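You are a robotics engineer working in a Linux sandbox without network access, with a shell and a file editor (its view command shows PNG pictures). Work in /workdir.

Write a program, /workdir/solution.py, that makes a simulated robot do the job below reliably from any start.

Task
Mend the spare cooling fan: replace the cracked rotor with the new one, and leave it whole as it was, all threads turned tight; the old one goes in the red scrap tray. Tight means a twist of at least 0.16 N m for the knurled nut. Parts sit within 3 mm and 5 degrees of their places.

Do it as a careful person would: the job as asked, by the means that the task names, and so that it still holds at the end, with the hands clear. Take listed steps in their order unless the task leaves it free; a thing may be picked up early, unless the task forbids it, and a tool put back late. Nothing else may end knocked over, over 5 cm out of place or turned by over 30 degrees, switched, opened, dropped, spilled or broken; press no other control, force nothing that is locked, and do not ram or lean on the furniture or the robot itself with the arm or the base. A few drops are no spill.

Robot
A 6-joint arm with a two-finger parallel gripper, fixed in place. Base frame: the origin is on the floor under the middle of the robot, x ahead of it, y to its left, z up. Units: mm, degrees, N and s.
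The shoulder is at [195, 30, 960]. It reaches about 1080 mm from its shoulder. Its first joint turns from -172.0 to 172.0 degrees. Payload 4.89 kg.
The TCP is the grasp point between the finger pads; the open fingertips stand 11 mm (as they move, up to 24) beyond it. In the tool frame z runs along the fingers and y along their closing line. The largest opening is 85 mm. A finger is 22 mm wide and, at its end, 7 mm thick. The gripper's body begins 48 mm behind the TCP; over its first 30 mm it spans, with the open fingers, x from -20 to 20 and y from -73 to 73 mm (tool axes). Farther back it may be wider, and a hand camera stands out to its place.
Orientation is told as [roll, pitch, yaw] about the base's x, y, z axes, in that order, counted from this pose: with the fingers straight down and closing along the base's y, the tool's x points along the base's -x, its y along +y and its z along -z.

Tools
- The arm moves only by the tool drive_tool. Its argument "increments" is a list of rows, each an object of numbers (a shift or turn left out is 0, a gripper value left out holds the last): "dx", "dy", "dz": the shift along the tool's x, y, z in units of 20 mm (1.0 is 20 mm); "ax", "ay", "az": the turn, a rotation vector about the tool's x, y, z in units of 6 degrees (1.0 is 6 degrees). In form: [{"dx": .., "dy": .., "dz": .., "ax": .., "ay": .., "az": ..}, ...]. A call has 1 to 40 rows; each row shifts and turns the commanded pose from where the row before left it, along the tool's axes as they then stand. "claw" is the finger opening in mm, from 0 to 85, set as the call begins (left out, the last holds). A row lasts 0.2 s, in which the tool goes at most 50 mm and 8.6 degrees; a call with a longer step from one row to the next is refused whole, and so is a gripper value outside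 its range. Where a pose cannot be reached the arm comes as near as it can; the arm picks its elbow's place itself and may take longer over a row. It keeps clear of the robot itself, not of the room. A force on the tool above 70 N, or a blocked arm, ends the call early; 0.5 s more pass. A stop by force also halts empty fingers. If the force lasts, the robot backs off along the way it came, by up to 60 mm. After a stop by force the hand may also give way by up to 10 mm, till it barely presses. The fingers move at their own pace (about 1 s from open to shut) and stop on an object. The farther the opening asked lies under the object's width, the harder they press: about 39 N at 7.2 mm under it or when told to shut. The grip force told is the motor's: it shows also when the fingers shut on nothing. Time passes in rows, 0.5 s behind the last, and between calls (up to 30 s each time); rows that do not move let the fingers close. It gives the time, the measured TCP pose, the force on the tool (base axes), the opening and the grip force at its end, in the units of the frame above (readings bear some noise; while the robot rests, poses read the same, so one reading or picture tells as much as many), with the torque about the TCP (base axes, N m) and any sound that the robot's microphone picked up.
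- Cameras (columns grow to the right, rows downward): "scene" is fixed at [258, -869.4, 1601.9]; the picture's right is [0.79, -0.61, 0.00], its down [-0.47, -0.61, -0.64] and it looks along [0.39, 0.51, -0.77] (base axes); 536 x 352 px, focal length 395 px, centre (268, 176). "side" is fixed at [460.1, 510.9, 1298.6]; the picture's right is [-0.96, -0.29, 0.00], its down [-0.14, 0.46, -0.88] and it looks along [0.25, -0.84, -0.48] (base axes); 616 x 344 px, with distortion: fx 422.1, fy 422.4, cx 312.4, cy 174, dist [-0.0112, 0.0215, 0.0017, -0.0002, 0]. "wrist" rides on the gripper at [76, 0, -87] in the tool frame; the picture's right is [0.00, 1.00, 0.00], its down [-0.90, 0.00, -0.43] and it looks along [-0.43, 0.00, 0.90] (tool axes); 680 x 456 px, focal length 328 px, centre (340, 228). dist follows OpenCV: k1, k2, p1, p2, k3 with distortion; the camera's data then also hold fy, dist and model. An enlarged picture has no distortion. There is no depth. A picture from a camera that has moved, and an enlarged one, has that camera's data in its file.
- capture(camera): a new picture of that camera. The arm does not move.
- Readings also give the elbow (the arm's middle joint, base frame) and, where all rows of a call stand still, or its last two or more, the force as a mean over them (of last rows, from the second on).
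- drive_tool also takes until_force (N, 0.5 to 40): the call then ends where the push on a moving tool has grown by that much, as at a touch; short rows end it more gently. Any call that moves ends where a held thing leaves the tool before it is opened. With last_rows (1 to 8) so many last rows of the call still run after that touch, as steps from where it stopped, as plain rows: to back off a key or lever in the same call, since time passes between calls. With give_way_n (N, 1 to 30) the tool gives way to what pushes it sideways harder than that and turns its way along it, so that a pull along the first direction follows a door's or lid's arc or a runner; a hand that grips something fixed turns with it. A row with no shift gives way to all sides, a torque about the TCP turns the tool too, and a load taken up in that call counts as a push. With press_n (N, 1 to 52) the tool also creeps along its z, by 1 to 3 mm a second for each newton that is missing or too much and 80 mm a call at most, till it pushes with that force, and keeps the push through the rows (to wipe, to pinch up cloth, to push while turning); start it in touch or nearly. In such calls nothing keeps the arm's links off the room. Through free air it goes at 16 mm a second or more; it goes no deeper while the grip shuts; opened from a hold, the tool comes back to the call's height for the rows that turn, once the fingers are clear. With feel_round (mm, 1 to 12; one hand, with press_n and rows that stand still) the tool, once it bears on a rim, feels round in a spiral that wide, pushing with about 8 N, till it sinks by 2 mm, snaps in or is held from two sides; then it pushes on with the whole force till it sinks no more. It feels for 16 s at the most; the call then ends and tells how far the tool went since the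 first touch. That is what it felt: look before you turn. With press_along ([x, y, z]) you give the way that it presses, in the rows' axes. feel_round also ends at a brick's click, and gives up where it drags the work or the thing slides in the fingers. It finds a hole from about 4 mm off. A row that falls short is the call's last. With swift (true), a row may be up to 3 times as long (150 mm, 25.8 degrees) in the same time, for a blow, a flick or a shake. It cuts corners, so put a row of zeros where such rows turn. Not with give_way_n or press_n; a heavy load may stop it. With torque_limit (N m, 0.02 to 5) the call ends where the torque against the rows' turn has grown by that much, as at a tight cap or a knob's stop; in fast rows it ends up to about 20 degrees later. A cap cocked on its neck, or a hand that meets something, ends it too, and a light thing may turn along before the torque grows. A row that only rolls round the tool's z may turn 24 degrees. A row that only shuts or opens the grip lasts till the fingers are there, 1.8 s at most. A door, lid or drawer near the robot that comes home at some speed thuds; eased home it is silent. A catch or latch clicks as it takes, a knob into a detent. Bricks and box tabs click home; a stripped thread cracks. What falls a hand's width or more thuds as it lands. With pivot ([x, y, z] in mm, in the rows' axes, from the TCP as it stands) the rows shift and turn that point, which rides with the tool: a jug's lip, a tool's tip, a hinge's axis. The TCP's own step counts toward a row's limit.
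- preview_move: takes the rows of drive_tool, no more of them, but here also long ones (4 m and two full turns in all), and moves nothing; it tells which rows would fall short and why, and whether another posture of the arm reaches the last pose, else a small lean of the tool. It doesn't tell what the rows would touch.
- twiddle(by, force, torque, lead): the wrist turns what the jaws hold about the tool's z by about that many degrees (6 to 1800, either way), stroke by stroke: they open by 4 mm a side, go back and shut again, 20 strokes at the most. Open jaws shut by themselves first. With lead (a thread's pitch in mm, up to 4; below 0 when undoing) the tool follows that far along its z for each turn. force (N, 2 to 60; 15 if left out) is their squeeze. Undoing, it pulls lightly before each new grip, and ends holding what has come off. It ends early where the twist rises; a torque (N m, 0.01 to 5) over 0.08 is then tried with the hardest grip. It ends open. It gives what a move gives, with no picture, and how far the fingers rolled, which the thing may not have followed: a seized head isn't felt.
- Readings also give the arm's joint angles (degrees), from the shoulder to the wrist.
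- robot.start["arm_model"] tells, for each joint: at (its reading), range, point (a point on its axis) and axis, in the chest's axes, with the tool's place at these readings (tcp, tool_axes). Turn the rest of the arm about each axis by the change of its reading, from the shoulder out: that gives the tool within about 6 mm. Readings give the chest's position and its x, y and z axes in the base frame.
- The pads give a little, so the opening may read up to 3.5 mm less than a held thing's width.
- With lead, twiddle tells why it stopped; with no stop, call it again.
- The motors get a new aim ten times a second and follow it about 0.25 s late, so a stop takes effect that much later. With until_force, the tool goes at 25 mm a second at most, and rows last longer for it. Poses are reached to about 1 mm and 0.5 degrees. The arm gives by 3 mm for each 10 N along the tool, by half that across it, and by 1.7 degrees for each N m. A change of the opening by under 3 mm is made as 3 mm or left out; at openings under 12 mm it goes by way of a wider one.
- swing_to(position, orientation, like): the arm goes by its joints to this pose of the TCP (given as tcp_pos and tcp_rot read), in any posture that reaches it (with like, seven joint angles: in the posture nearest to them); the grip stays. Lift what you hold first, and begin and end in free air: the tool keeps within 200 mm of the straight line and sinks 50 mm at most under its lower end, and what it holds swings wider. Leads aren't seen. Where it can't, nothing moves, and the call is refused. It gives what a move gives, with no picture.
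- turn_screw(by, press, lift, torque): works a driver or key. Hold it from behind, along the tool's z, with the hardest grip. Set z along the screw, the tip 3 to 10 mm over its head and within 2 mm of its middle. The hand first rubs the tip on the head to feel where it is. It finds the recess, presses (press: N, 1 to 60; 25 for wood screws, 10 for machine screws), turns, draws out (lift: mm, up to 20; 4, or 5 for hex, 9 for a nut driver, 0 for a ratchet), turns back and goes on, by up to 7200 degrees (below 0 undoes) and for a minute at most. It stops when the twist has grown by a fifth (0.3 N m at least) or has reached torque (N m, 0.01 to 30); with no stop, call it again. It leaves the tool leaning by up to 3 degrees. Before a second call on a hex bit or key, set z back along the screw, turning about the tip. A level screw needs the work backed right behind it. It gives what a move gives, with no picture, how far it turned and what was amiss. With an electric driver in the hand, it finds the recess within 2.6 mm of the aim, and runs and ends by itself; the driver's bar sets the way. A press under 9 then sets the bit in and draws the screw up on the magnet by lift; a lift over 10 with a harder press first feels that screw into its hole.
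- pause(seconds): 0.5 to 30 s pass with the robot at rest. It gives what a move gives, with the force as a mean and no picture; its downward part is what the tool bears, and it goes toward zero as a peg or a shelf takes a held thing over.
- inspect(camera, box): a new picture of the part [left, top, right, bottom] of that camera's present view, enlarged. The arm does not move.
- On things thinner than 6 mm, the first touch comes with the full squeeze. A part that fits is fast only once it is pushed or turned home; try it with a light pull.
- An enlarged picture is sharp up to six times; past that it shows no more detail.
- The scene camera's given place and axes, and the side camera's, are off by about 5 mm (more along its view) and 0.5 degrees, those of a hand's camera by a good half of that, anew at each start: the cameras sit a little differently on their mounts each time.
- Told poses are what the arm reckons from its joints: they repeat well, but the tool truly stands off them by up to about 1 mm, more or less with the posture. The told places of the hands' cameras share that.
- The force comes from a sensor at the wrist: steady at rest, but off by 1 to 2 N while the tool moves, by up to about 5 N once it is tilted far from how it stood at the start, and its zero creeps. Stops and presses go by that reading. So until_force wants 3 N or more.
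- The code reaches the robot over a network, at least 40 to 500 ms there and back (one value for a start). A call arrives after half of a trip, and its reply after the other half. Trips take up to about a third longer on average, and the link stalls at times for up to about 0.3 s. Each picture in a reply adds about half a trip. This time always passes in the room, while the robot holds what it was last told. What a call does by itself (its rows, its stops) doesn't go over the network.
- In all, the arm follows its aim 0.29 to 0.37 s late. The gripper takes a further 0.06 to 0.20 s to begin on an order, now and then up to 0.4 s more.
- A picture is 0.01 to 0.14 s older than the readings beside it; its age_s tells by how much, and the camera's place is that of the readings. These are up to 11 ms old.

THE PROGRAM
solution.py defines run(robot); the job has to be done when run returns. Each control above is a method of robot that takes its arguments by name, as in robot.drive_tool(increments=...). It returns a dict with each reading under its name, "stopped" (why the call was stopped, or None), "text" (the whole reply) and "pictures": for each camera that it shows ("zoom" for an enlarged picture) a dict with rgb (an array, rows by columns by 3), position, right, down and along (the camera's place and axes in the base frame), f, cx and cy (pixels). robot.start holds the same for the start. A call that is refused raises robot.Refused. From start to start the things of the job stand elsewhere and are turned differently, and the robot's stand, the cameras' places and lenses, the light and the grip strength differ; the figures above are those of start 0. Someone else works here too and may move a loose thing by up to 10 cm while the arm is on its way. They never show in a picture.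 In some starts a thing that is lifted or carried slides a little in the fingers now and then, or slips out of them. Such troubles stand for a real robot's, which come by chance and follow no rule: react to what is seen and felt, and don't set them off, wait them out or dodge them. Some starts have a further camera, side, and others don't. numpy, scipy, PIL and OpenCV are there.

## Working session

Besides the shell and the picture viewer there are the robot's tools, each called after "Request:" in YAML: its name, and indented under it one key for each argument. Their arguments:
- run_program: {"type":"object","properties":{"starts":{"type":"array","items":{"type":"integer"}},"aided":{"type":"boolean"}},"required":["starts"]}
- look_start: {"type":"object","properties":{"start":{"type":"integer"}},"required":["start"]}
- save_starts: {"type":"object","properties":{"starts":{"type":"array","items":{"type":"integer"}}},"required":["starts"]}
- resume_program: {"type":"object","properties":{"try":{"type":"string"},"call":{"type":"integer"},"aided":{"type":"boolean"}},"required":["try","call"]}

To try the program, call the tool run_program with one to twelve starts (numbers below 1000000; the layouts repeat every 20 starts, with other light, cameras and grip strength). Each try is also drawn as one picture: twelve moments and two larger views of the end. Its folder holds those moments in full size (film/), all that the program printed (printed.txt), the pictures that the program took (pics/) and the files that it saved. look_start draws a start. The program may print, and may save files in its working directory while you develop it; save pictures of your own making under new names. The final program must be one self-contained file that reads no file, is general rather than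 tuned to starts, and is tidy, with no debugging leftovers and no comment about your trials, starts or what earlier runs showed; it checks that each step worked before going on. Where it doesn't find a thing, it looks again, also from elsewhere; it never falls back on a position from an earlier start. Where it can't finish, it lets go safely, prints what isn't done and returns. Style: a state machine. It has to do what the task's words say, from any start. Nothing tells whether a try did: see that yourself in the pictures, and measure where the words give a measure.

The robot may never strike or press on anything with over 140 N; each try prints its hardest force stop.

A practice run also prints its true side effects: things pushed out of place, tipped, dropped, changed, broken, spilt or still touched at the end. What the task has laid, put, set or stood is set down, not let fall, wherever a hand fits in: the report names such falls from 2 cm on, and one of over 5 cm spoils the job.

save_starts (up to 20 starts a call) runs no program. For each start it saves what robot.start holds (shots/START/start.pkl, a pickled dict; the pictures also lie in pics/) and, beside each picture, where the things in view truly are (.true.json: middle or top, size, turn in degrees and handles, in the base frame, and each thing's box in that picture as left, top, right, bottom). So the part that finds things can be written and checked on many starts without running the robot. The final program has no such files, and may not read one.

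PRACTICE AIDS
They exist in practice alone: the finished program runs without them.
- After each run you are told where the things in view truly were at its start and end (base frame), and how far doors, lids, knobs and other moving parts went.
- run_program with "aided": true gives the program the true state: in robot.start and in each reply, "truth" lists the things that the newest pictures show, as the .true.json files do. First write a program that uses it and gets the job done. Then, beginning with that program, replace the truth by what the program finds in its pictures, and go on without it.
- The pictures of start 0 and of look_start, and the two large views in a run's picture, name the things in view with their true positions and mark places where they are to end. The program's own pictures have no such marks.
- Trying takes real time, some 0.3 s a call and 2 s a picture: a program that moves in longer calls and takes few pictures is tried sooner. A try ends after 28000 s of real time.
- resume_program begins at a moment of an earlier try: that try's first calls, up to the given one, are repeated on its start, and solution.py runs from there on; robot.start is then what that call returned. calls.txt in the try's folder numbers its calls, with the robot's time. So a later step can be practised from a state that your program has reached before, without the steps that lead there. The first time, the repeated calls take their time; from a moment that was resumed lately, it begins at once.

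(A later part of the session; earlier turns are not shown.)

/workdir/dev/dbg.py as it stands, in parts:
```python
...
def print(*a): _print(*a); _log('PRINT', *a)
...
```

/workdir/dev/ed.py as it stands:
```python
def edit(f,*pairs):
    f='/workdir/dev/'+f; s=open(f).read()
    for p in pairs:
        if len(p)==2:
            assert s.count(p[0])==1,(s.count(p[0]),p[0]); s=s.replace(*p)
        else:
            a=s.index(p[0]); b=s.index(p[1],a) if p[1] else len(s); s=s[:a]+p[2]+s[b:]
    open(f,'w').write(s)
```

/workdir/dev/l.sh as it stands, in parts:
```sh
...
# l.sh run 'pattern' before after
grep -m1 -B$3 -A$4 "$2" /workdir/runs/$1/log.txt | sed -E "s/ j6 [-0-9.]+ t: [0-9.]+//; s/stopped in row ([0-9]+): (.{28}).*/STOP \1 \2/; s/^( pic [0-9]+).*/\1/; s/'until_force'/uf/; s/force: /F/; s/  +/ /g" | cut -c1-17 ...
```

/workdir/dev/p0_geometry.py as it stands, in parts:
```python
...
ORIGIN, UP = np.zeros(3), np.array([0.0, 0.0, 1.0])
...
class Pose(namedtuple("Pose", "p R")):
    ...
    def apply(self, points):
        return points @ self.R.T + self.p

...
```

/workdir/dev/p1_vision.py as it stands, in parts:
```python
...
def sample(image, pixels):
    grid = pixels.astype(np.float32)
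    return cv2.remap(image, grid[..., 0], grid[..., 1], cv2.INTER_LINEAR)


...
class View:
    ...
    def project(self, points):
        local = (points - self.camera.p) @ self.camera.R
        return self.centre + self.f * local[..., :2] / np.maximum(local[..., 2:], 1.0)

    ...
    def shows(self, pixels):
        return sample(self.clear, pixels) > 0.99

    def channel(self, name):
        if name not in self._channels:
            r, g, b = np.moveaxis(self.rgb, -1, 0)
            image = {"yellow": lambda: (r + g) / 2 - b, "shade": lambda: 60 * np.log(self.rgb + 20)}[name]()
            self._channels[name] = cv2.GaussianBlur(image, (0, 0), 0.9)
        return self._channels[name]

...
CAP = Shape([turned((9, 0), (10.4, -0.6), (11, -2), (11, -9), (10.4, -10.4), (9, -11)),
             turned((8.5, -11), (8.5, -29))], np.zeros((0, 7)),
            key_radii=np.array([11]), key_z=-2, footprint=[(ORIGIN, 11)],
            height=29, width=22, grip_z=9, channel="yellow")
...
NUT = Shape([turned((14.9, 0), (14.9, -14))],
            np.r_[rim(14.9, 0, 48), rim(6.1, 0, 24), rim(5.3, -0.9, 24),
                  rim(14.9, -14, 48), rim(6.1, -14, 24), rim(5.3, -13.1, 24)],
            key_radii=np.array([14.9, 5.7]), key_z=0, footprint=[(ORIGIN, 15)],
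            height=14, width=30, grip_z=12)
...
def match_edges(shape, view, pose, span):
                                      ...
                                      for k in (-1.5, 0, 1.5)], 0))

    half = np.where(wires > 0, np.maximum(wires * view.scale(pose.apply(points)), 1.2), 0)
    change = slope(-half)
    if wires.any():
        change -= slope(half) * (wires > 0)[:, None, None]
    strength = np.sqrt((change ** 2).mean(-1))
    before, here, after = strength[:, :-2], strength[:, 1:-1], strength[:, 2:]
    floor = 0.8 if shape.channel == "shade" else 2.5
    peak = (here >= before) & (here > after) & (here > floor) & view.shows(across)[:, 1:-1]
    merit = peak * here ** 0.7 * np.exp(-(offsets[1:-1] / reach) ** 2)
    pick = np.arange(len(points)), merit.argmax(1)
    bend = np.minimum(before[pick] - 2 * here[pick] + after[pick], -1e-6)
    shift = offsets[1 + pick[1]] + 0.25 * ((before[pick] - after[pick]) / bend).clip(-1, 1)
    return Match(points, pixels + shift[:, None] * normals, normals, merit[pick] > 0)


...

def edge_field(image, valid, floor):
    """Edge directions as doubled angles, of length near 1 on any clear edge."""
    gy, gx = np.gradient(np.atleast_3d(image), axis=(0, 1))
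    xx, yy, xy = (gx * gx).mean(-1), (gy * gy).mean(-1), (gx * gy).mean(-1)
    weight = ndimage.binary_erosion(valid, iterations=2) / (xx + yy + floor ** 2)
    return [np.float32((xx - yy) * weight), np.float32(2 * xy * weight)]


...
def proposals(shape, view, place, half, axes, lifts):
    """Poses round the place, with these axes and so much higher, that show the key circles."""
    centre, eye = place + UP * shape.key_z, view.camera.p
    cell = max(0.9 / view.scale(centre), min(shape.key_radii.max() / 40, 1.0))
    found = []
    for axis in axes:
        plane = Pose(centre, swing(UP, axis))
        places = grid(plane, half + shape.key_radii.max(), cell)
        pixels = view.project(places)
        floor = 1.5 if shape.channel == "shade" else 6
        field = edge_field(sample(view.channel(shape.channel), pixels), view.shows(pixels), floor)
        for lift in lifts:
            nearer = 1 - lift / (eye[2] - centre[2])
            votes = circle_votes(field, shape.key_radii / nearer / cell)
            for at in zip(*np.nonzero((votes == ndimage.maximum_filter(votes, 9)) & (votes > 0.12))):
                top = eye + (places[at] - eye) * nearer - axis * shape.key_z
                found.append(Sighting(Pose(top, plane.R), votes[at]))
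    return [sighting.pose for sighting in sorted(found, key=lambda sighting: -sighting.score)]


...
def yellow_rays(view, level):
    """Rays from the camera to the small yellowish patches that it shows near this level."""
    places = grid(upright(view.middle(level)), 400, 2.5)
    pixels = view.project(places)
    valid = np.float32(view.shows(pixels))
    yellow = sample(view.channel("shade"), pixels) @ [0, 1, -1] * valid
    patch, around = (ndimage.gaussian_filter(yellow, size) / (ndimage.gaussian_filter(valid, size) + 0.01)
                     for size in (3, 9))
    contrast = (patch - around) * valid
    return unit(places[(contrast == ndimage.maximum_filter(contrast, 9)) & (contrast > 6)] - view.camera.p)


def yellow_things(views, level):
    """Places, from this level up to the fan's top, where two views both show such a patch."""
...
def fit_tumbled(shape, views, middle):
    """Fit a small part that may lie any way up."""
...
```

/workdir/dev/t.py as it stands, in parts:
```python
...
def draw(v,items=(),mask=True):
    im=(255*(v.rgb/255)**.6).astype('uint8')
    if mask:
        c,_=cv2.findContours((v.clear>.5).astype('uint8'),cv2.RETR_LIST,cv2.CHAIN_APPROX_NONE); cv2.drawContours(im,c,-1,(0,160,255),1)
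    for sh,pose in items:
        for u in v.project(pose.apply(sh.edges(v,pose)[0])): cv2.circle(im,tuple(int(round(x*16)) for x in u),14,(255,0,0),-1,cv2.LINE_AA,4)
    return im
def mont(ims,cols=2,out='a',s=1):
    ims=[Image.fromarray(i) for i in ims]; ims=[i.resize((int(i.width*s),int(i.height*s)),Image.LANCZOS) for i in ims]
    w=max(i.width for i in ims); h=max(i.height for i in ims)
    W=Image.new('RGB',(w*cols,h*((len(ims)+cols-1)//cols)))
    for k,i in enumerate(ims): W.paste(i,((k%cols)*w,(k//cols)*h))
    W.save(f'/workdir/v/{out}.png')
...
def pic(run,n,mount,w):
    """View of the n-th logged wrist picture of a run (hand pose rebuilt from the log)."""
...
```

```bash
cd /workdir && cat > dev/k.sh <<'E'
#!/bin/sh
# k.sh run lines : excerpt after INJECT (or pattern) without drives
grep -m1 -A600 "${3:-INJECT}" /workdir/runs/$1/log.txt | grep -v '^ drv' | sed -E "s/^( pic [0-9]+).*/\1/; s/  +/ /g" | awk '/^ pic/{printf "[%s] ",$2; next}{print}' | cut -c1-150 | head -$2
E
chmod +x dev/k.sh; for s in 2 3 4 6; do echo == $s; dev/k.sh 022_start$s 26; done; echo; dev/k.sh 022_start5 50
```

```text
== 2
INJECT ('cap', 'PULL_CAPS', 0.9, 50) [ 410.4 -261.4 886.9]
STATE PULL_CAPS -> None [ 604.3 -360.8 740.9] y-0.0 t0.0
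PRINT Trying to pull the caps off: test drop.
[14] [15] SEE fit_tumbled [ 409.3 -216. 740. ] y80.8 t179.4 1.0
FOUND cap [ 409.3 -216. 740. ] y80.8 t179.4 mid [ 409.4 -216.2 754.5]
TRUE cap [409.0, -216.0, 754.0] tilt 180 err [ 0.4 -0.2 0.5]
STATE RECOVER -> PULL_CAPS [ 604.3 -360.8 740.9] y-0.0 t0.0
[16] SEE cap True [ 409.6 -216.3 740. ] y80.6 t179.4 [1.0, 1.0]
[17] SEE cap True [ 409.7 -216.4 740. ] y80.8 t179.4 [1.0, 1.0]
TURN [474.3 129.2 740.9]
[18] [19] SEE fit_tumbled [453.7 122.5 753.1] y-21.9 t80.7 0.95
FOUND cap [453.7 122.5 753.1] y-21.9 t80.7 mid [467.3 126.8 750.8]
TRUE cap [466.0, 127.0, 750.0] tilt 82 err [ 1.3 -0.2 0.8]
[20] SEE cap True [453.5 122.4 753.1] y-22.0 t80.7 [1.0, 1.0]
[21] SEE cap True [453. 122.2 753.1] y-22.0 t80.7 [1.0, 1.0]
TURN [474.3 129.2 740.9]
[22] [23] SEE fit_tumbled [460.2 125. 768.2] y-0.0 t1.1 0.89
FOUND cap [460.2 125. 768.2] y-0.0 t1.1 mid [460.4 125.2 753.7]
TRUE cap [459.0, 125.0, 754.0] tilt 0 err [ 1.4 0.2 -0.3]
[24] SEE cap True [460. 124.9 769.9] y0.0 t0.0 [1.0, 1.0]
[25] SEE cap True [460. 124.8 769.9] y0.0 t0.0 [1.0, 0.99]
[26] SEE fit_held [ 374.4 -250.1 785.3] y0.0 t0.1 0.98
GRIP cap [ -0.1 0.1 -14.5] y-0.1 t0.1
[27] SEE cap True [ 374.6 -250.7 769.9] y0.0 t0.0 [1.0, 1.0]
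[28] SEE cap True [ 537.2 -244.3 824.7] y0.0 t0.0 [1.0, 1.0]
[29] SEE cap True [ 537.1 -244.4 824.2] y0.0 t0.0 [1.0, 1.0]
== 3
INJECT ('nut', 'UNDO_NUT', 0.3, 0) [ 540.4 -159.4 878.2]
STATE UNDO_NUT -> None [ 603.6 -159.4 740.2] y0.0 t0.0
PRINT Trying to undo the nut: test drop.
[30] [31] SEE fit_tumbled [ 536.1 -166.9 777.5] y-0.0 t16.1 0.77
FOUND nut [ 536.1 -166.9 777.5] y-0.0 t16.1 mid [ 536. -164.9 770.8]
TRUE nut [536.0, -165.0, 770.0] tilt 17 err [0. 0.1 0.8]
STATE RECOVER -> UNDO_NUT [ 603.6 -159.4 740.2] y0.0 t0.0
[32] SEE nut True [ 536.1 -166.9 777.5] y-0.0 t16.1 [0.8, 0.8]
STATE UNDO_NUT -> None [ 603.6 -159.4 740.2] y0.0 t0.0
PRINT Trying to undo the nut: the arm was stopped on its way.
STATE RECOVER -> UNDO_NUT [ 603.6 -159.4 740.2] y0.0 t0.0
[33] SEE nut True [ 536.4 -167. 777.5] y-0.0 t16.1 [0.81, 0.81]
[34] SEE nut True [ 536.5 -167.7 777.5] y-0.0 t16.1 [0.76, 0.76]
TURN [ 308.6 -464.4 740.2]
[35] [36] SEE fit_tumbled [ 306.3 -459.2 754.1] y-0.0 t1.3 0.83
FOUND nut [ 306.3 -459.2 754.1] y-0.0 t1.3 mid [ 306.5 -459.1 747.1]
TRUE nut [307.0, -459.0, 747.0] tilt 0 err [-0.5 -0.1 0.1]
[37] SEE nut True [ 306.3 -458.9 754.2] y0.0 t0.0 [0.87, 0.87]
[38] SEE nut True [ 306.1 -459. 754.2] y0.0 t0.0 [0.94, 0.94]
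[39] SEE fit_held [ 393.1 -159.4 770.9] y0.5 t0.1 0.91
GRIP nut [ 0.2 0.1 -11.8] y0.3 t0.0
[40] SEE nut True [ 393.9 -159.7 754.2] y0.0 t0.0 [0.9, 0.9]
STATE UNDO_NUT -> SCRAP_ROTOR [ 603.6 -159.4 740.2] y0.0 t0.0
[41] SEE find_tray [ 600.9 -479.7 744.2] y0.0 t0.0 0.87
[42] SEE fit_resting [ 604.2 -159.5 788.2] y0.0 t0.0 0.88
[43] SEE fit_resting [ 604.1 -159.7 788.2] y0.0 t0.0 0.95
== 4
INJECT ('cap', 'PULL_CAPS', 0.3, 20) [ 734.8 -286.9 886.8]
STATE PULL_CAPS -> None [ 704.2 -260.1 740.9] y-0.0 t0.0
PRINT Trying to pull the caps off: test drop.
[14] [15] SEE fit_tumbled [ 899.5 -348.8 758.8] y8.0 t126.3 0.36
SEE fit_tumbled [ 726.2 -283.4 842.9] y0.0 t0.7 1.0
SEE fit_tumbled [ 919. -261.3 780.7] y-141.5 t160.9 0.38
FOUND cap [ 726.2 -283.4 842.9] y0.0 t0.7 mid [ 726.3 -283.5 828.4]
TRUE cap [726.0, -284.0, 828.0] tilt 0 err [0.3 0.5 0.4]
STATE RECOVER -> PULL_CAPS [ 704.2 -260.1 740.9] y-0.0 t0.0
[16] SEE cap True [ 726. -283.8 842.9] y0.0 t0.7 [0.96, 0.96]
[17] SEE cap True [ 726. -283.6 842.9] y0.0 t0.7 [0.91, 0.92]
[18] SEE fit_held [ 493.5 -351. 786.6] y60.0 t0.2 0.98
GRIP cap [ -0.3 -0.5 -13.9] y59.8 t0.1
[19] SEE cap True [ 494.3 -350.4 769.9] y0.0 t0.0 [1.0, 1.0]
[20] SEE cap True [ 636.9 -143.7 824.6] y0.0 t0.0 [1.0, 1.0]
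[21] SEE cap True [ 636.9 -143.8 824.4] y0.0 t0.0 [1.0, 1.0]
[22] SEE fit_held [ 493.9 -169.4 785.6] y60.2 t0.0 0.98
GRIP cap [ -0.2 -0. -14.4] y60.2 t0.2
[23] SEE cap True [ 494. -170.3 769.9] y0.0 t0.0 [1.0, 1.0]
[24] SEE cap True [ 637.3 -376.5 825.1] y0.0 t0.0 [1.0, 1.0]
[25] SEE cap True [ 637.2 -376.5 824.6] y0.0 t0.0 [1.0, 1.0]
[26] SEE fit_held [ 499.5 -435. 784.9] y-59.6 t0.1 0.96
GRIP cap [ -0.5 -0.1 -15.2] y-59.8 t0.1
[27] SEE cap True [ 499.7 -434.8 769.9] y0.0 t0.0 [1.0, 1.0]
STATE PULL_CAPS -> LIFT_GUARD [ 704.2 -260.1 740.9] y-0.0 t0.0
[28] SEE fit_resting [ 704.2 -260.1 827.9] y-0.0 t0.0 0.85
== 6
INJECT ('cap', 'FIT_CAPS', 0.2, 0) [ 512.7 -122.2 877.9]
STATE FIT_CAPS -> None [ 653.6 -210.7 739.9] y0.1 t0.0
PRINT Trying to push the caps home: test drop.
[54] [55] SEE fit_tumbled [512.9 -56.5 739.6] y-32.4 t178.9 0.99
FOUND cap [512.9 -56.5 739.6] y-32.4 t178.9 mid [512.8 -56.8 754.1]
TRUE cap [513.0, -56.0, 754.0] tilt 180 err [-0.2 -0.8 0.1]
STATE RECOVER -> FIT_CAPS [ 653.6 -210.7 739.9] y0.1 t0.0
[56] SEE cap True [513. -56.9 739.6] y-30.7 t178.9 [1.0, 1.0]
[57] SEE cap True [513.1 -57. 739.6] y-29.8 t178.9 [0.96, 0.95]
TURN [428.6 229.3 739.9]
[58] [59] SEE fit_tumbled [425.1 224.1 752. ] y12.0 t79.7 1.0
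FOUND cap [425.1 224.1 752. ] y12.0 t79.7 mid [437.4 231.4 749.4]
TRUE cap [437.0, 232.0, 750.0] tilt 82 err [ 0.4 -0.6 -0.6]
[60] SEE cap True [425.6 224. 752. ] y12.0 t79.7 [1.0, 1.0]
[61] SEE cap True [425.4 224. 752. ] y11.8 t79.7 [0.9, 0.9]
TURN [428.6 229.3 739.9]
[62] [63] SEE fit_tumbled [417.4 221.6 767.5] y0.0 t1.1 0.94
FOUND cap [417.4 221.6 767.5] y0.0 t1.1 mid [417.7 221.8 753. ]
TRUE cap [417.0, 222.0, 754.0] tilt 0 err [ 0.7 -0.2 -1. ]
[64] SEE cap True [417.6 221.6 768.9] y0.0 t0.0 [1.0, 1.0]
[65] SEE cap True [417.4 221.7 768.9] y0.0 t0.0 [0.97, 0.97]
[66] SEE fit_held [ 788.6 -209.8 851.1] y-0.0 t0.3 0.93
GRIP cap [ -0.4 -0.4 -13.4] y-0.3 t0.2
[67] SEE cap True [ 787.4 -211.2 823.5] y0.0 t0.0 [0.93, 1.0]
[68] SEE cap True [438.5 -15.4 768.9] y0.0 t0.0 [1.0, 1.0]
[69] SEE cap True [438.4 -15.3 768.9] y0.0 t0.0 [1.0, 1.0]

INJECT ('nut', 'START_NUT', 0.9, 0) [ 729.3 -308.1 879.2]
STATE START_NUT -> None [ 754. -311. 741.2] y-0.0 t0.0
PRINT Trying to start the nut on its thread: test drop.
[43] [44] SEE fit_tumbled [ 660.7 -370.7 770. ] y-8.0 t85.2 0.59
[45] SEE fit_tumbled [ 669.7 -370.9 780.2] y5.5 t49.4 0.46
SEE fit_tumbled [ 986.5 -351.2 771.3] y-13.5 t140.7 0.43
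SEE fit_tumbled [ 670.7 -357.1 782.7] y39.3 t87.9 0.48
[46] SEE fit_tumbled [ 997. -353.5 777.3] y-1.5 t86.5 0.48
SEE fit_tumbled [ 663.9 -361.4 776.2] y-3.3 t40.1 0.49
SEE fit_tumbled [ 671.1 -356.3 784.2] y-15.5 t87.7 0.49
[47] SEE fit_tumbled [ 662.9 -360.1 780.4] y8.0 t85.1 0.51
SEE fit_tumbled [ 964.2 -347.4 800.1] y1.8 t87.2 0.48
SEE fit_tumbled [ 932.9 -426.4 790.3] y-27.4 t76.6 0.45
SEE fit_tumbled [ 663.4 -367.8 787.9] y2.2 t38.1 0.46
SEE fit_tumbled [ 969.4 -346.6 802.3] y-3.1 t88.7 0.48
SEE fit_tumbled [ 940.5 -498.7 783.8] y-13.9 t78.8 0.56
SEE fit_tumbled [ 938. -414.6 793.3] y-6.4 t85.0 0.44
SEE fit_tumbled [ 662.6 -365.3 763.8] y-2.4 t42.1 0.53
SEE fit_tumbled [ 975.3 -352.9 790.2] y29.7 t134.6 0.53
[48] SEE fit_tumbled [ 674.4 -370.7 780.1] y-15.6 t79.0 0.5
SEE fit_tumbled [ 670.4 -364.4 782.7] y-0.0 t5.0 0.43
SEE fit_tumbled [ 662.6 -370.9 782.1] y-1.3 t32.3 0.44
SEE fit_tumbled [ 935.8 -518.5 779.3] y3.9 t94.7 0.52
SEE fit_tumbled [ 670.5 -361.4 775.7] y0.5 t31.8 0.52
SEE fit_tumbled [ 937.6 -512.8 772.7] y-4.5 t136.5 0.47
SEE fit_tumbled [ 672.6 -373. 784.9] y28.0 t87.0 0.5
[49] SEE fit_tumbled [ 665.7 -366.1 782.7] y2.7 t41.6 0.43
SEE fit_tumbled [ 673.8 -363.5 776.2] y6.2 t84.8 0.44
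SEE fit_tumbled [ 671.1 -365.4 782.5] y-8.1 t84.1 0.46
SEE fit_tumbled [ 670.7 -357.2 780.8] y-4.9 t85.7 0.44
SEE fit_tumbled [ 673.5 -362.8 771.3] y4.5 t75.6 0.43
SEE fit_tumbled [ 676.9 -337.7 744.3] y-20.2 t87.4 0.52
[50] SEE fit_tumbled [ 672.8 -362.3 781.7] y13.3 t82.1 0.48
SEE fit_tumbled [ 673. -362.6 780.9] y5.2 t85.2 0.55
SEE fit_tumbled [ 464.5 -183.4 824.9] y-2.6 t32.4 0.19
SEE fit_tumbled [ 671. -358. 780.7] y16.2 t80.0 0.51
SEE fit_tumbled [ 660.6 -370. 781.8] y-9.5 t87.5 0.48
SEE fit_tumbled [ 671.9 -360.1 781.8] y-24.4 t89.0 0.54
SEE fit_tumbled [ 673.8 -360.9 782.2] y6.7 t77.7 0.59
SEE fit_tumbled [ 339.3 -422.8 785.1] y-2.2 t84.4 0.51
SEE fit_tumbled [ 659.1 -360.9 785.9] y7.2 t87.4 0.42
SEE fit_tumbled [ 345.7 -375.7 845.5] y2.5 t84.2 0.34
SEE fit_tumbled [ 341.5 -344.1 801.6] y-10.1 t83.9 0.68
SEE fit_tumbled [ 350.6 -308.5 754.7] y1.8 t96.0 0.67
FOUND nut [ 341.5 -344.1 801.6] y-10.1 t83.9 mid [ 348.5 -344.1 800.8]
TRUE nut [668.0, -362.0, 770.0] tilt 81 err [-319.5 17.9 30.8]
STATE RECOVER -> START_NUT [ 754. -311. 741.2] y-0.0 t0.0
[51] SEE nut False [ 341.5 -344.1 801.6] y-10.1 t83.9 [0.04, 0.2]
TRUE nut [668.0, -362.0, 770.0] tilt 81 err [-319.5 17.9 30.8]
[52] [53] [54] SEE fit_tumbled [ 312.6 -459.4 815.4] y0.1 t46.7 0.43
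```

```bash
cd /workdir && cat dev/t.py dev/t7.py; cd dev; python t7.py 2 022_start5:43,44,45,46
```

```text
import sys,pickle,glob,json,time; sys.path.insert(0,'/workdir/dev')
import numpy as np, cv2
from PIL import Image
np.set_printoptions(precision=2,suppress=True,linewidth=170)
exec(''.join(open(f).read() for f in sorted(glob.glob('/workdir/dev/p[0-9]_*.py'))))
def load(f,mount=np.zeros(6),w=85):
    d=pickle.load(open(f,'rb'))
    tool=Pose(np.array(d['tcp'],float),Rotation.from_euler('xyz',d['rot'],degrees=True).as_matrix())
    v=View(d['p'],tool,d.get('w',w),mount); v.truth=d['truth']; v.tool=tool; return v
def draw(v,items=(),mask=True):
    im=(255*(v.rgb/255)**.6).astype('uint8')
    if mask:
        c,_=cv2.findContours((v.clear>.5).astype('uint8'),cv2.RETR_LIST,cv2.CHAIN_APPROX_NONE); cv2.drawContours(im,c,-1,(0,160,255),1)
    for sh,pose in items:
        for u in v.project(pose.apply(sh.edges(v,pose)[0])): cv2.circle(im,tuple(int(round(x*16)) for x in u),14,(255,0,0),-1,cv2.LINE_AA,4)
    return im
def mont(ims,cols=2,out='a',s=1):
    ims=[Image.fromarray(i) for i in ims]; ims=[i.resize((int(i.width*s),int(i.height*s)),Image.LANCZOS) for i in ims]
    w=max(i.width for i in ims); h=max(i.height for i in ims)
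    W=Image.new('RGB',(w*cols,h*((len(ims)+cols-1)//cols)))
    for k,i in enumerate(ims): W.paste(i,((k%cols)*w,(k//cols)*h))
    W.save(f'/workdir/v/{out}.png')
def tops(v,name): return [np.array([*(t['handles'][0] if 'handles' in t else t['centre'])[:2],t['foot_top_z'][1]],float) for t in v.truth if t['name']==name and 'centre' in t]
RUNS=sorted(glob.glob('/workdir/runs/011_start*'))
try: MOUNTS=pickle.load(open('/workdir/dev/mounts.pkl','rb'))
except Exception: pass
def pic(run,n,mount,w):
    """View of the n-th logged wrist picture of a run (hand pose rebuilt from the log)."""
    import re
    fs=[f for f in sorted(glob.glob(f'/workdir/runs/{run}/pics/*.json')) if ('wrist' in f or 'zoom' in f) and '/000_' not in f and 'true' not in f]
    j=json.load(open(fs[n-1])); j['rgb']=np.asarray(Image.open(fs[n-1][:-4]+'png').convert('RGB'))
    L=open(f'/workdir/runs/{run}/log.txt').read(); m=re.search(rf' pic {n} (.*)',L)
    if m: a=np.array(json.loads(m.group(1))); return View(j,Pose(a[:3],rotation(a[3:6])),a[6],a[7:])
    A=np.array([j['right'],j['down'],j['along']]).T; A0=np.array([[0,1,0],[.9026,0,.4305],[.4305,0,-.9026]]).T; R=A@A0.T
    return View(j,Pose(j['position']-R@[-76,0,87],R),w,np.array(mount))
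from t import *
ims=[]
for a in sys.argv[2:]:
    run,ns=a.split(':')
    for n in ns.split(','): ims.append(draw(pic(run,int(n),None,22),mask=False))
mont(ims,int(sys.argv[1]),s=2.1/int(sys.argv[1]))
```

View /workdir/v/a.png

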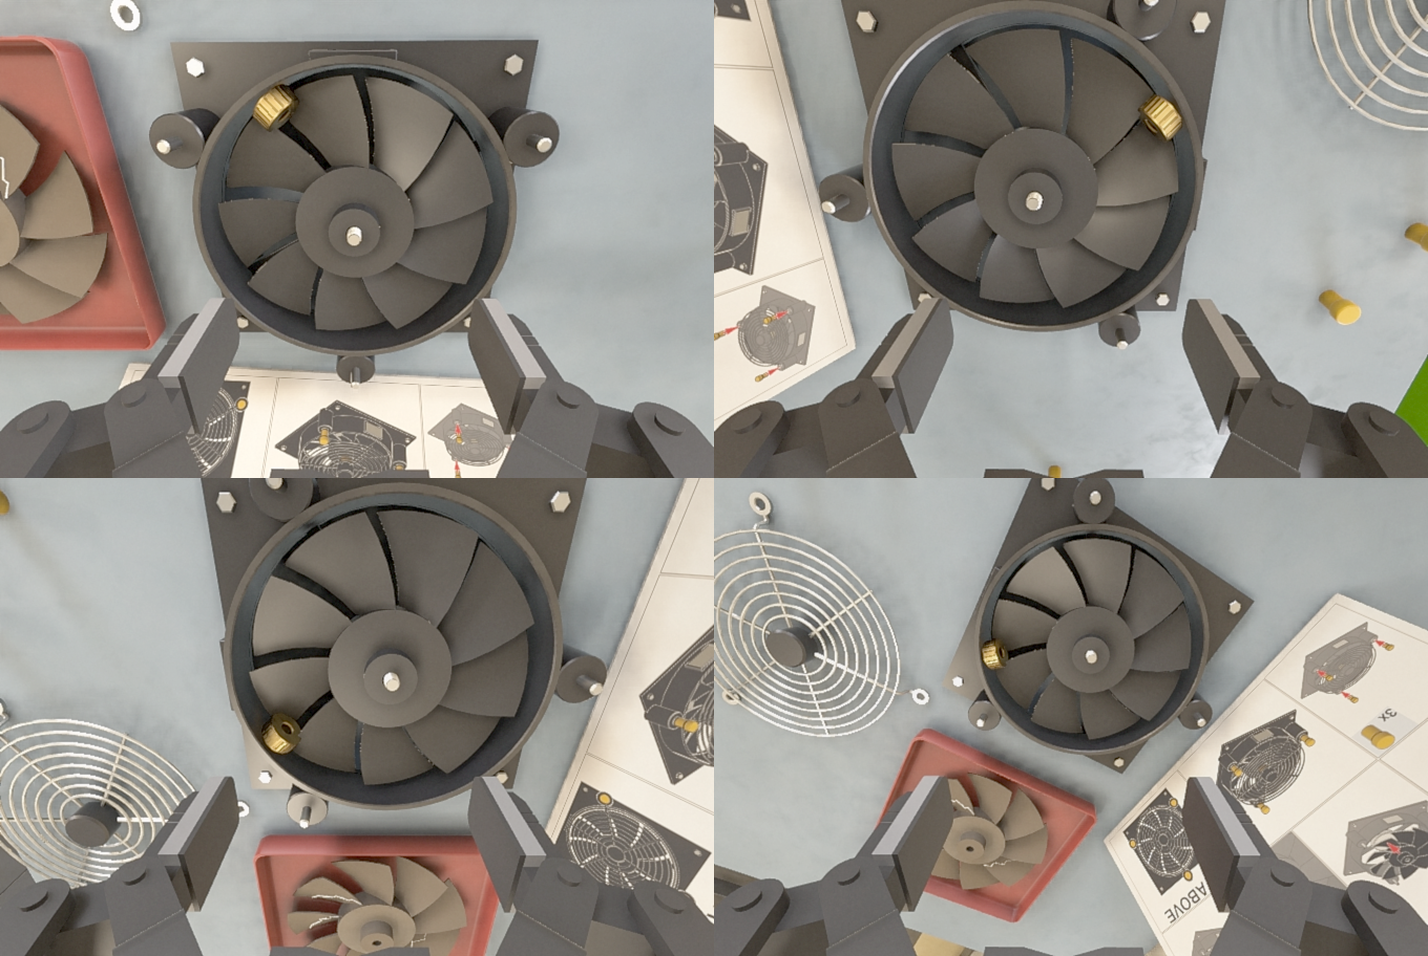

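```bash
cd /workdir && grep -B2 -H 'left the tool' runs/01[2-5]_*/log.txt | sed -E "s/runs.//; s/.log.txt//; s/ j6 [-0-9.]+//; s/aim- \[[^]]*\]//; s/Mz [-0-9.]+//; s/force: \[[^]]*\]//; s/  +/ /g" | cut -c1-190
```

```text
013_start30- drv 1 {} [ 753.9 -159.3 884.7] y-0.1 t0.2 w 40.0 t: 194.0 
013_start30- drv 11 {} [529.2 135.8 878.7] y-0.1 t0.2 w 40.0 t: 197.5 
013_start30: drv 3 {} [529.3 136. 803.4] y-0.1 t0.2 w 24.0 t: 199.4 stopped in row 5: the held thing left the tool; the commanded pose is now the measured one
--
014_start42-SEE fit_resting [ 603.8 -359.4 827.2] y-0.1 t0.0 0.82
014_start42- drv 0 {'claw': 24} [ 604.2 -359.8 837.1] y-0.1 t0.0 w 40.0 t: 167.0 
014_start42: drv 10 {'until_force': 30} [ 604.1 -359.7 884.9] y-0.1 t0.1 w 23.9 t: 169.7 stopped in row 10: the held thing left the tool; the commanded pose is now the measured one
--
014_start44- drv 39 {} [ 704.1 -260.7 824. ] y122.0 t0.0 w 27.7 t: 324.0 
014_start44- drv 2 {} [ 704.3 -260.6 826.8] y121.9 t0.1 w 27.7 t: 325.9 
014_start44: drv 10 {'until_force': 30} [ 704. -260.7 848.8] y121.9 t0.0 w 13.9 t: 327.6 stopped in row 5: the held thing left the tool; the commanded pose is now the measured one
--
014_start48- drv 0 {'claw': 22} [512.5 130. 785.7] y-0.2 t0.2 w 38.2 t: 494.9 
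014_start48- drv 10 {'until_force': 30} [511.7 129.7 833.9] y-0.2 t0.1 w 38.2 t: 498.2 
014_start48: drv 3 {} [511.7 130.2 878.5] y-0.2 t0.0 w 22.3 t: 500.0 stopped in row 5: the held thing left the tool; the commanded pose is now the measured one
--
015_start56- drv 10 {'until_force': 30} [ 603.5 -259.6 885.9] y0.0 t0.2 w 40.0 t: 155.4 
015_start56- drv 1 {} [ 603.6 -259.6 885.7] y0.0 t0.2 w 40.0 t: 156.8 
015_start56: drv 14 {} [ 516. -105.6 883.2] y-0.0 t0.4 w 24.1 t: 158.5 stopped in row 6: the held thing left the tool; the commanded pose is now the measured one
--
015_start56-SEE fit_resting [ 393. -259. 754.7] y-116.8 t0.0 0.93
015_start56- drv 0 {'claw': 14} [ 393.2 -259.2 767.1] y-0.1 t0.0 w 27.7 t: 448.5 
015_start56: drv 10 {'until_force': 30} [ 393.3 -259.4 815.4] y-0.1 t0.1 w 13.7 t: 451.3 stopped in row 10: the held thing left the tool; the commanded pose is now the measured one
--
015_start56- drv 12 {'until_force': 30} [ 603.5 -260. 878.2] y166.9 t0.1 w 27.7 t: 504.8 
015_start56- drv 25 {} [ 393. -259.5 878.7] y-0.1 t0.2 w 27.7 t: 510.9 
015_start56: drv 3 {} [ 392.9 -259.4 783. ] y-0.1 t0.3 w 14.3 t: 512.3 heard: thud stopped in row 4: the held thing left the tool; the commanded pose is now the measured one
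--
015_start62- drv 0 {'claw': 14} [ 394. -335.5 766.2] y-0.1 t0.1 w 27.5 t: 408.4 
015_start62- drv 10 {'until_force': 30} [ 393.8 -334.8 814.4] y-0.1 t0.1 w 27.5 t: 411.1 
015_start62: drv 5 {} [ 393.3 -334.7 878.7] y-0.1 t0.1 w 14.1 t: 413.0 heard: thud stopped in row 7: the held thing left the tool; the commanded pose is now the measured one
```

```bash
cd /workdir/dev && cat > t11.py <<'E'
from t import *
run='022_start5'; c=np.array([668,-362,770.])
ims=[]
for row in range(3):
  for n in (43,44,45,46,47):
    v=pic(run,n,None,0); u=v.project(c).round().astype(int)
    sh=v.channel('shade')
    im=[draw(v,mask=False), np.repeat((128+3*(sh@[0,1,-1])).clip(0,255)[...,None],3,2), np.repeat((128+2*v.channel('yellow')).clip(0,255)[...,None],3,2)][row]
    ims.append(np.uint8(im[u[1]-35:u[1]+35,u[0]-35:u[0]+35]))
mont(ims,5,s=3.5)
E
python t11.py
```

```text
(no output)
```

View /workdir/v/a.png

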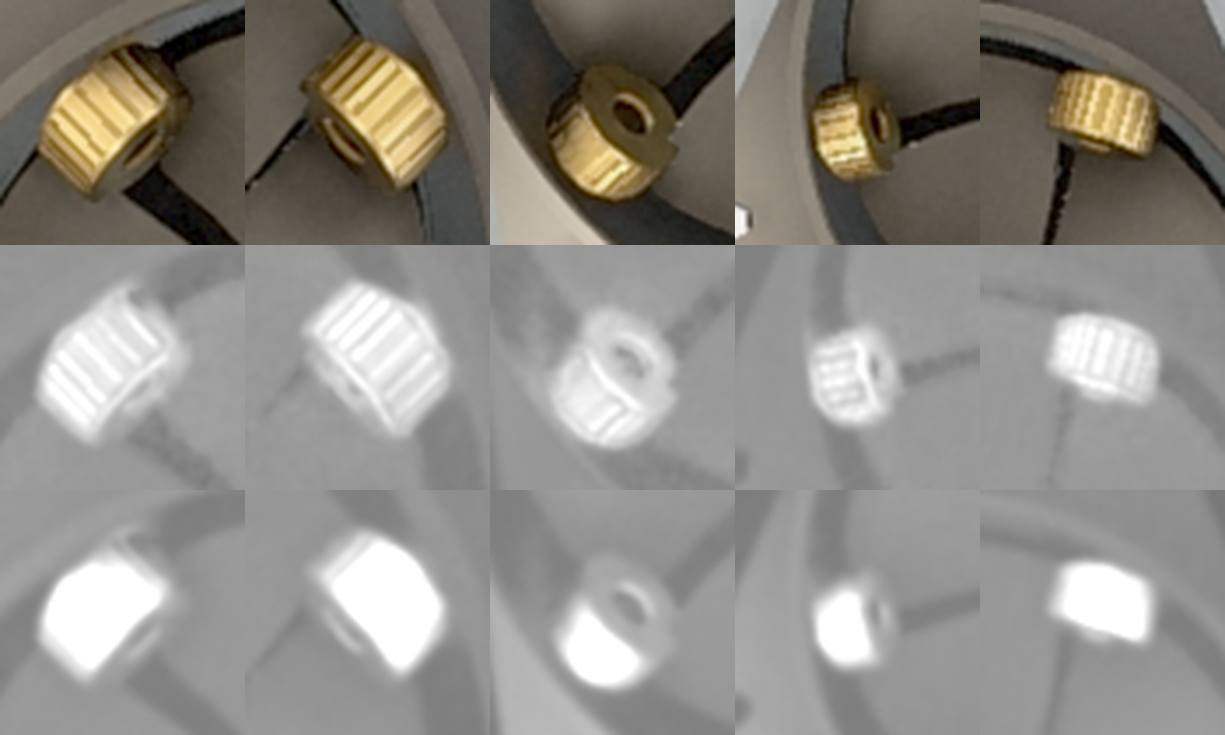

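```bash
cd /workdir/dev && python - <<'E'
from ed import edit
edit('p0_geometry.py',
('''            image = {"yellow": lambda: (r + g) / 2 - b, "shade": lambda: 60 * np.log(self.rgb + 20)}[name]()
''','''            image = {"shade": lambda: 60 * np.log(self.rgb + 20),
                     "tint": lambda: 60 * np.log((g + 10) / (b + 10)),
                     "yellow": lambda: ((r + g) / 2 - b) / 3}[name]()
'''))
edit('p1_vision.py',
('''    floor = 0.8 if shape.channel == "shade" else 2.5
    peak = (here >= before) & (here > after) & (here > floor) &''','''    peak = (here >= before) & (here > after) & (here > 0.8) &'''),
('''        floor = 1.5 if shape.channel == "shade" else 6
        field = edge_field(sample(view.channel(shape.channel), pixels), view.shows(pixels), floor)
''','''        field = edge_field(sample(view.channel("shade"), pixels), view.shows(pixels))
'''),
('def edge_field(image, valid, floor):','def edge_field(image, valid):'),
('np.gradient(np.atleast_3d(image), axis=(0, 1))','np.gradient(image, axis=(0, 1))'),
('(xx + yy + floor ** 2)','(xx + yy + 1.5 ** 2)'),
('sample(view.channel("shade"), pixels) @ [0, 1, -1] * valid','sample(view.channel("tint"), pixels) * valid'))
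E
cat > t12.py <<'E'
"""Offline check of the small-part finder on the logged searches of runs."""
from t import *
import re
from multiprocessing import Pool
def cases(run):
    pics=[]; seen=set()
    for l in open(f'/workdir/runs/{run}/log.txt'):
        if l.startswith(' pic'):
            a=json.loads(l.split(' ',3)[3]); pics=pics+[int(l.split()[1])] if a[6]>80 else []
        elif l.startswith('STATE'): pics=[]
        elif l.startswith('FOUND'): f=True; continue
        elif l.startswith('TRUE') and f:
            m=re.match(r'TRUE (\w+) (\[.*?\]) tilt (\d+)',l)
            if m and m[2] not in seen:
                seen.add(m[2]); yield run,m[1],np.array(json.loads(m[2])),int(m[3]),pics
            pics=[]
        f=False
def one(c):
    run,name,mid,tilt,pics=c; sh={'nut':NUT,'cap':CAP}[name]; out=[]; t=time.time()
    vs=[pic(run,n,None,0) for n in pics[:N]]; false=[]
    for (i,a),(j,b) in combinations(enumerate(vs),2):
        for p in yellow_things((a,b),740):
            s=fit_tumbled(sh,(a,b),p); m=s.pose.apply(-UP*sh.height/2)
            if np.linalg.norm(p-mid)<30:
                dt=s.pose.tilt-tilt
                if sh is NUT: dt=min(dt,180-s.pose.tilt-tilt,key=abs)
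                out.append(f'{s.score:.2f}/{np.linalg.norm(m-mid):.1f}/{dt:.0f}')
            else: false.append((round(float(s.score),2),m.round().tolist(),pics[i],pics[j]))
    return f'{run} {name} t{tilt} p{pics[0]} '+' '.join(out[:10])+f' | false {len(false)} {sorted(false)[::-1][:2]} {time.time()-t:.0f}s'
N=int(sys.argv[1])
cs=[c for g in sys.argv[2:] for r in sorted(glob.glob('/workdir/runs/'+g)) for c in cases(r.split('/')[-1])]
with Pool() as P:
    for r in P.imap(one,cs): print(r)
E
nproc; OMP_NUM_THREADS=1 python t12.py 8 '022_*'
```

```text
2
022_start1 nut t0 p30  | false 53 [(0.52, [433.0, -196.0, 754.0], 36, 37), (0.5, [419.0, -121.0, 763.0], 31, 37)] 73s
022_start2 cap t180 p14 1.00/0.5/-1 | false 0 [] 1s
022_start2 cap t82 p18 0.97/1.5/-1 | false 0 [] 2s
022_start2 cap t0 p22 0.90/1.4/1 | false 0 [] 2s
022_start3 nut t17 p30  | false 1 [(0.77, [536.0, -165.0, 771.0], 30, 31)] 2s
022_start3 nut t0 p35 0.84/0.6/1 | false 2 [(0.53, [396.0, -333.0, 753.0], 35, 36), (0.52, [395.0, -250.0, 755.0], 35, 36)] 4s
022_start3 nut t0 p53 0.81/0.7/3 | false 2 [(0.36, [398.0, -252.0, 744.0], 53, 54), (0.35, [393.0, -69.0, 754.0], 53, 54)] 5s
022_start4 cap t0 p14 1.00/0.7/1 | false 4 [(0.96, [637.0, -376.0, 809.0], 14, 15), (0.73, [637.0, -145.0, 810.0], 14, 15)] 6sTraceback (most recent call last):
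  File "<stdin>", line 2, in <module>
  File "/workdir/dev/ed.py", line 5, in edit
    assert s.count(p[0])==1,(s.count(p[0]),p[0]); s=s.replace(*p)
           ^^^^^^^^^^^^^^^^
AssertionError: (0, '            image = {"yellow": lambda: (r + g) / 2 - b, "shade": lambda: 60 * np.log(self.rgb + 20)}[name]()\n')
multiprocessing.pool.RemoteTraceback: 
"""
Traceback (most recent call last):
  File "/workdir/dev/t12.py", line 19, in one
    run,name,mid,tilt,pics=c; sh={'nut':NUT,'cap':CAP}[name]; out=[]; t=time.time()
                                 ~~~~~~~~~~~~~~~~~~~~~^^^^^^
KeyError: 'guard'
"""

The above exception was the direct cause of the following exception:

Traceback (most recent call last):
  File "/workdir/dev/t12.py", line 33, in <module>
    for r in P.imap(one,cs): print(r)
             ~~~~~~^^^^^^^^
KeyError: 'guard'
```

```bash
cd /workdir/dev && python - <<'E'
from ed import edit
edit('p1_vision.py',
('''            image = {"yellow": lambda: (r + g) / 2 - b, "shade": lambda: 60 * np.log(self.rgb + 20)}[name]()
''','''            image = {"shade": lambda: 60 * np.log(self.rgb + 20),
                     "tint": lambda: 60 * np.log((g + 10) / (b + 10)),
                     "yellow": lambda: ((r + g) / 2 - b) / 3}[name]()
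'''),
('''    floor = 0.8 if shape.channel == "shade" else 2.5
    peak = (here >= before) & (here > after) & (here > floor) &''','''    peak = (here >= before) & (here > after) & (here > 0.8) &'''),
('''        floor = 1.5 if shape.channel == "shade" else 6
        field = edge_field(sample(view.channel(shape.channel), pixels), view.shows(pixels), floor)
''','''        field = edge_field(sample(view.channel("shade"), pixels), view.shows(pixels))
'''),
('def edge_field(image, valid, floor):','def edge_field(image, valid):'),
('np.gradient(np.atleast_3d(image), axis=(0, 1))','np.gradient(image, axis=(0, 1))'),
('(xx + yy + floor ** 2)','(xx + yy + 1.5 ** 2)'),
('sample(view.channel("shade"), pixels) @ [0, 1, -1] * valid','sample(view.channel("tint"), pixels) * valid'))
edit('t12.py',(r"TRUE (\w+)",r"TRUE (nut|cap)"),("if m and m[2] not in seen:","if m and m[2] not in seen and json.loads(m[2])[2]>700:"),("np.linalg.norm(p-mid)<30","np.linalg.norm(m-mid)<25"),("/{dt:.0f}'","/{dt:.0f}/p{np.linalg.norm(p-mid):.0f}'"))
E
OMP_NUM_THREADS=1 python t12.py 5 '022_start[35]'; grep -B3 -A3 'TRUE guard' ../runs/022_start*/log.txt | grep -v ' drv' | cut -c1-170 | head -30; grep -B8 -A6 'pic 53 ' ../runs/022_start3/log.txt | cut -c1-130
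```

```text
022_start3 nut t17 p30 0.77/0.8/-1/p26 | false 0 [] 1s
022_start3 nut t0 p35 0.84/0.6/1/p4 | false 2 [(0.53, [396.0, -333.0, 753.0], 35, 36), (0.52, [395.0, -250.0, 755.0], 35, 36)] 4s
022_start3 nut t0 p53 0.81/0.7/3/p3 | false 2 [(0.36, [398.0, -252.0, 744.0], 53, 54), (0.35, [393.0, -69.0, 754.0], 53, 54)] 4s
022_start5 nut t81 p43 0.60/4.5/4/p5 0.47/12.4/7/p13 0.52/10.4/4/p6 0.43/8.3/6/p8 0.54/2.5/2/p10 0.52/19.4/5/p23 0.47/13.3/-43/p10 0.55/12.6/-39/p6 | false 10 [(0.58, [937.0, -504.0, 782.0], 46, 47), (0.54, [970.0, -346.0, 797.0], 46, 47)] 21s
../runs/022_start4/log.txt- pic 52 [455.4, 10.2, 832.6, 0.0, 0.0, -0.2, 59.8, 0.13, -0.09, 4.43, -0.12, 0.05, 0.03]
../runs/022_start4/log.txt-SEE fit_resting [454.1   9.6 777.9] y-1.3 t0.0 0.19
../runs/022_start4/log.txt:TRUE guard [449.0, 87.0, 758.0] tilt 0 err [  6.1 -77.1   1.4]
../runs/022_start4/log.txt- pic 53 [455.5, 10.3, 930.4, 0.0, 0.0, -0.2, 85.0, 0.13, -0.09, 4.43, -0.12, 0.05, 0.03]
../runs/022_start4/log.txt-SEE search [433.3  87.7 777.9] y-0.8 t0.0 0.76
../runs/022_start4/log.txt-FOUND guard [433.3  87.7 777.9] y-0.8 t0.0 mid [433.3  87.7 759.4]
../runs/022_start4/log.txt:TRUE guard [449.0, 87.0, 758.0] tilt 0 err [-15.7   0.7   1.4]
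../runs/022_start4/log.txt- pic 54 [433.6, 87.7, 832.1, 0.1, -0.0, -0.7, 59.8, 0.13, -0.09, 4.43, -0.12, 0.05, 0.03]
SEE nut False [ 393.9 -159.7  754.2] y0.0 t0.0 [0.02, 0.02]
TRUE nut [418.0, -211.0, 747.0] tilt 0 err [-24.1  51.3   0.2]
 drv 5 {} [ 394.1 -160.2  810.8] y-0.2 t0.1 aim- [-0.2  0.5  0.4] Mz -0.03 w 50.5 j6 -46.5 t: 492.2 force: [0.2, -0.4, 0.5]
 drv 1 {'claw': 50} [ 394.  -160.2  810.7] y-0.2 t0.1 aim- [-0.1  0.5  0.5] Mz -0.04 w 50.5 j6 -46.5 t: 493.6 force: [0.2, -0.3, 0
 pic 52 [394.0, -160.2, 810.7, 0.0, 0.1, -0.2, 50.5, -2.83, -0.03, -3.17, 0.07, -0.05, -0.18]
SEE nut False [ 393.9 -159.7  754.2] y0.0 t0.0 [0.0, 0.0]
TRUE nut [418.0, -211.0, 747.0] tilt 0 err [-24.1  51.3   0.2]
 drv 4 {'claw': 85} [ 393.5 -159.6  929.6] y-0.2 t0.1 aim- [ 0.4 -0.1  0.6] Mz -0.06 w 85.1 j6 -46.5 t: 495.9 force: [0.2, -0.4, 0
 pic 53 [393.5, -159.6, 929.6, 0.0, 0.1, -0.2, 85.1, -2.83, -0.03, -3.17, 0.07, -0.05, -0.18]
 drv 12 {'claw': 85} [ 393.7 -159.6  929.7] y90.2 t0.0 aim- [ 0.2 -0.1  0.5] Mz -0.02 w 85.1 j6 -136.9 t: 499.6 force: [-0.1, -0.3
 pic 54 [393.7, -159.6, 929.7, 0.0, 0.0, 90.2, 85.1, -2.83, -0.03, -3.17, 0.07, -0.05, -0.18]
SEE fit_tumbled [ 417.6 -211.   753.3] y-0.0 t2.5 0.79
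FOUND nut [ 417.6 -211.   753.3] y-0.0 t2.5 mid [ 417.9 -210.8  746.3]
TRUE nut [418.0, -211.0, 747.0] tilt 0 err [-0.1  0.2 -0.7]
 drv 8 {'claw': 50} [ 414.9 -212.6  877.7] y30.0 t2.6 aim- [0.6 0.3 0.5] Mz -0.04 w 50.5 j6 -81.4 t: 503.9 force: [0.4, 0.4, 0.6]
```

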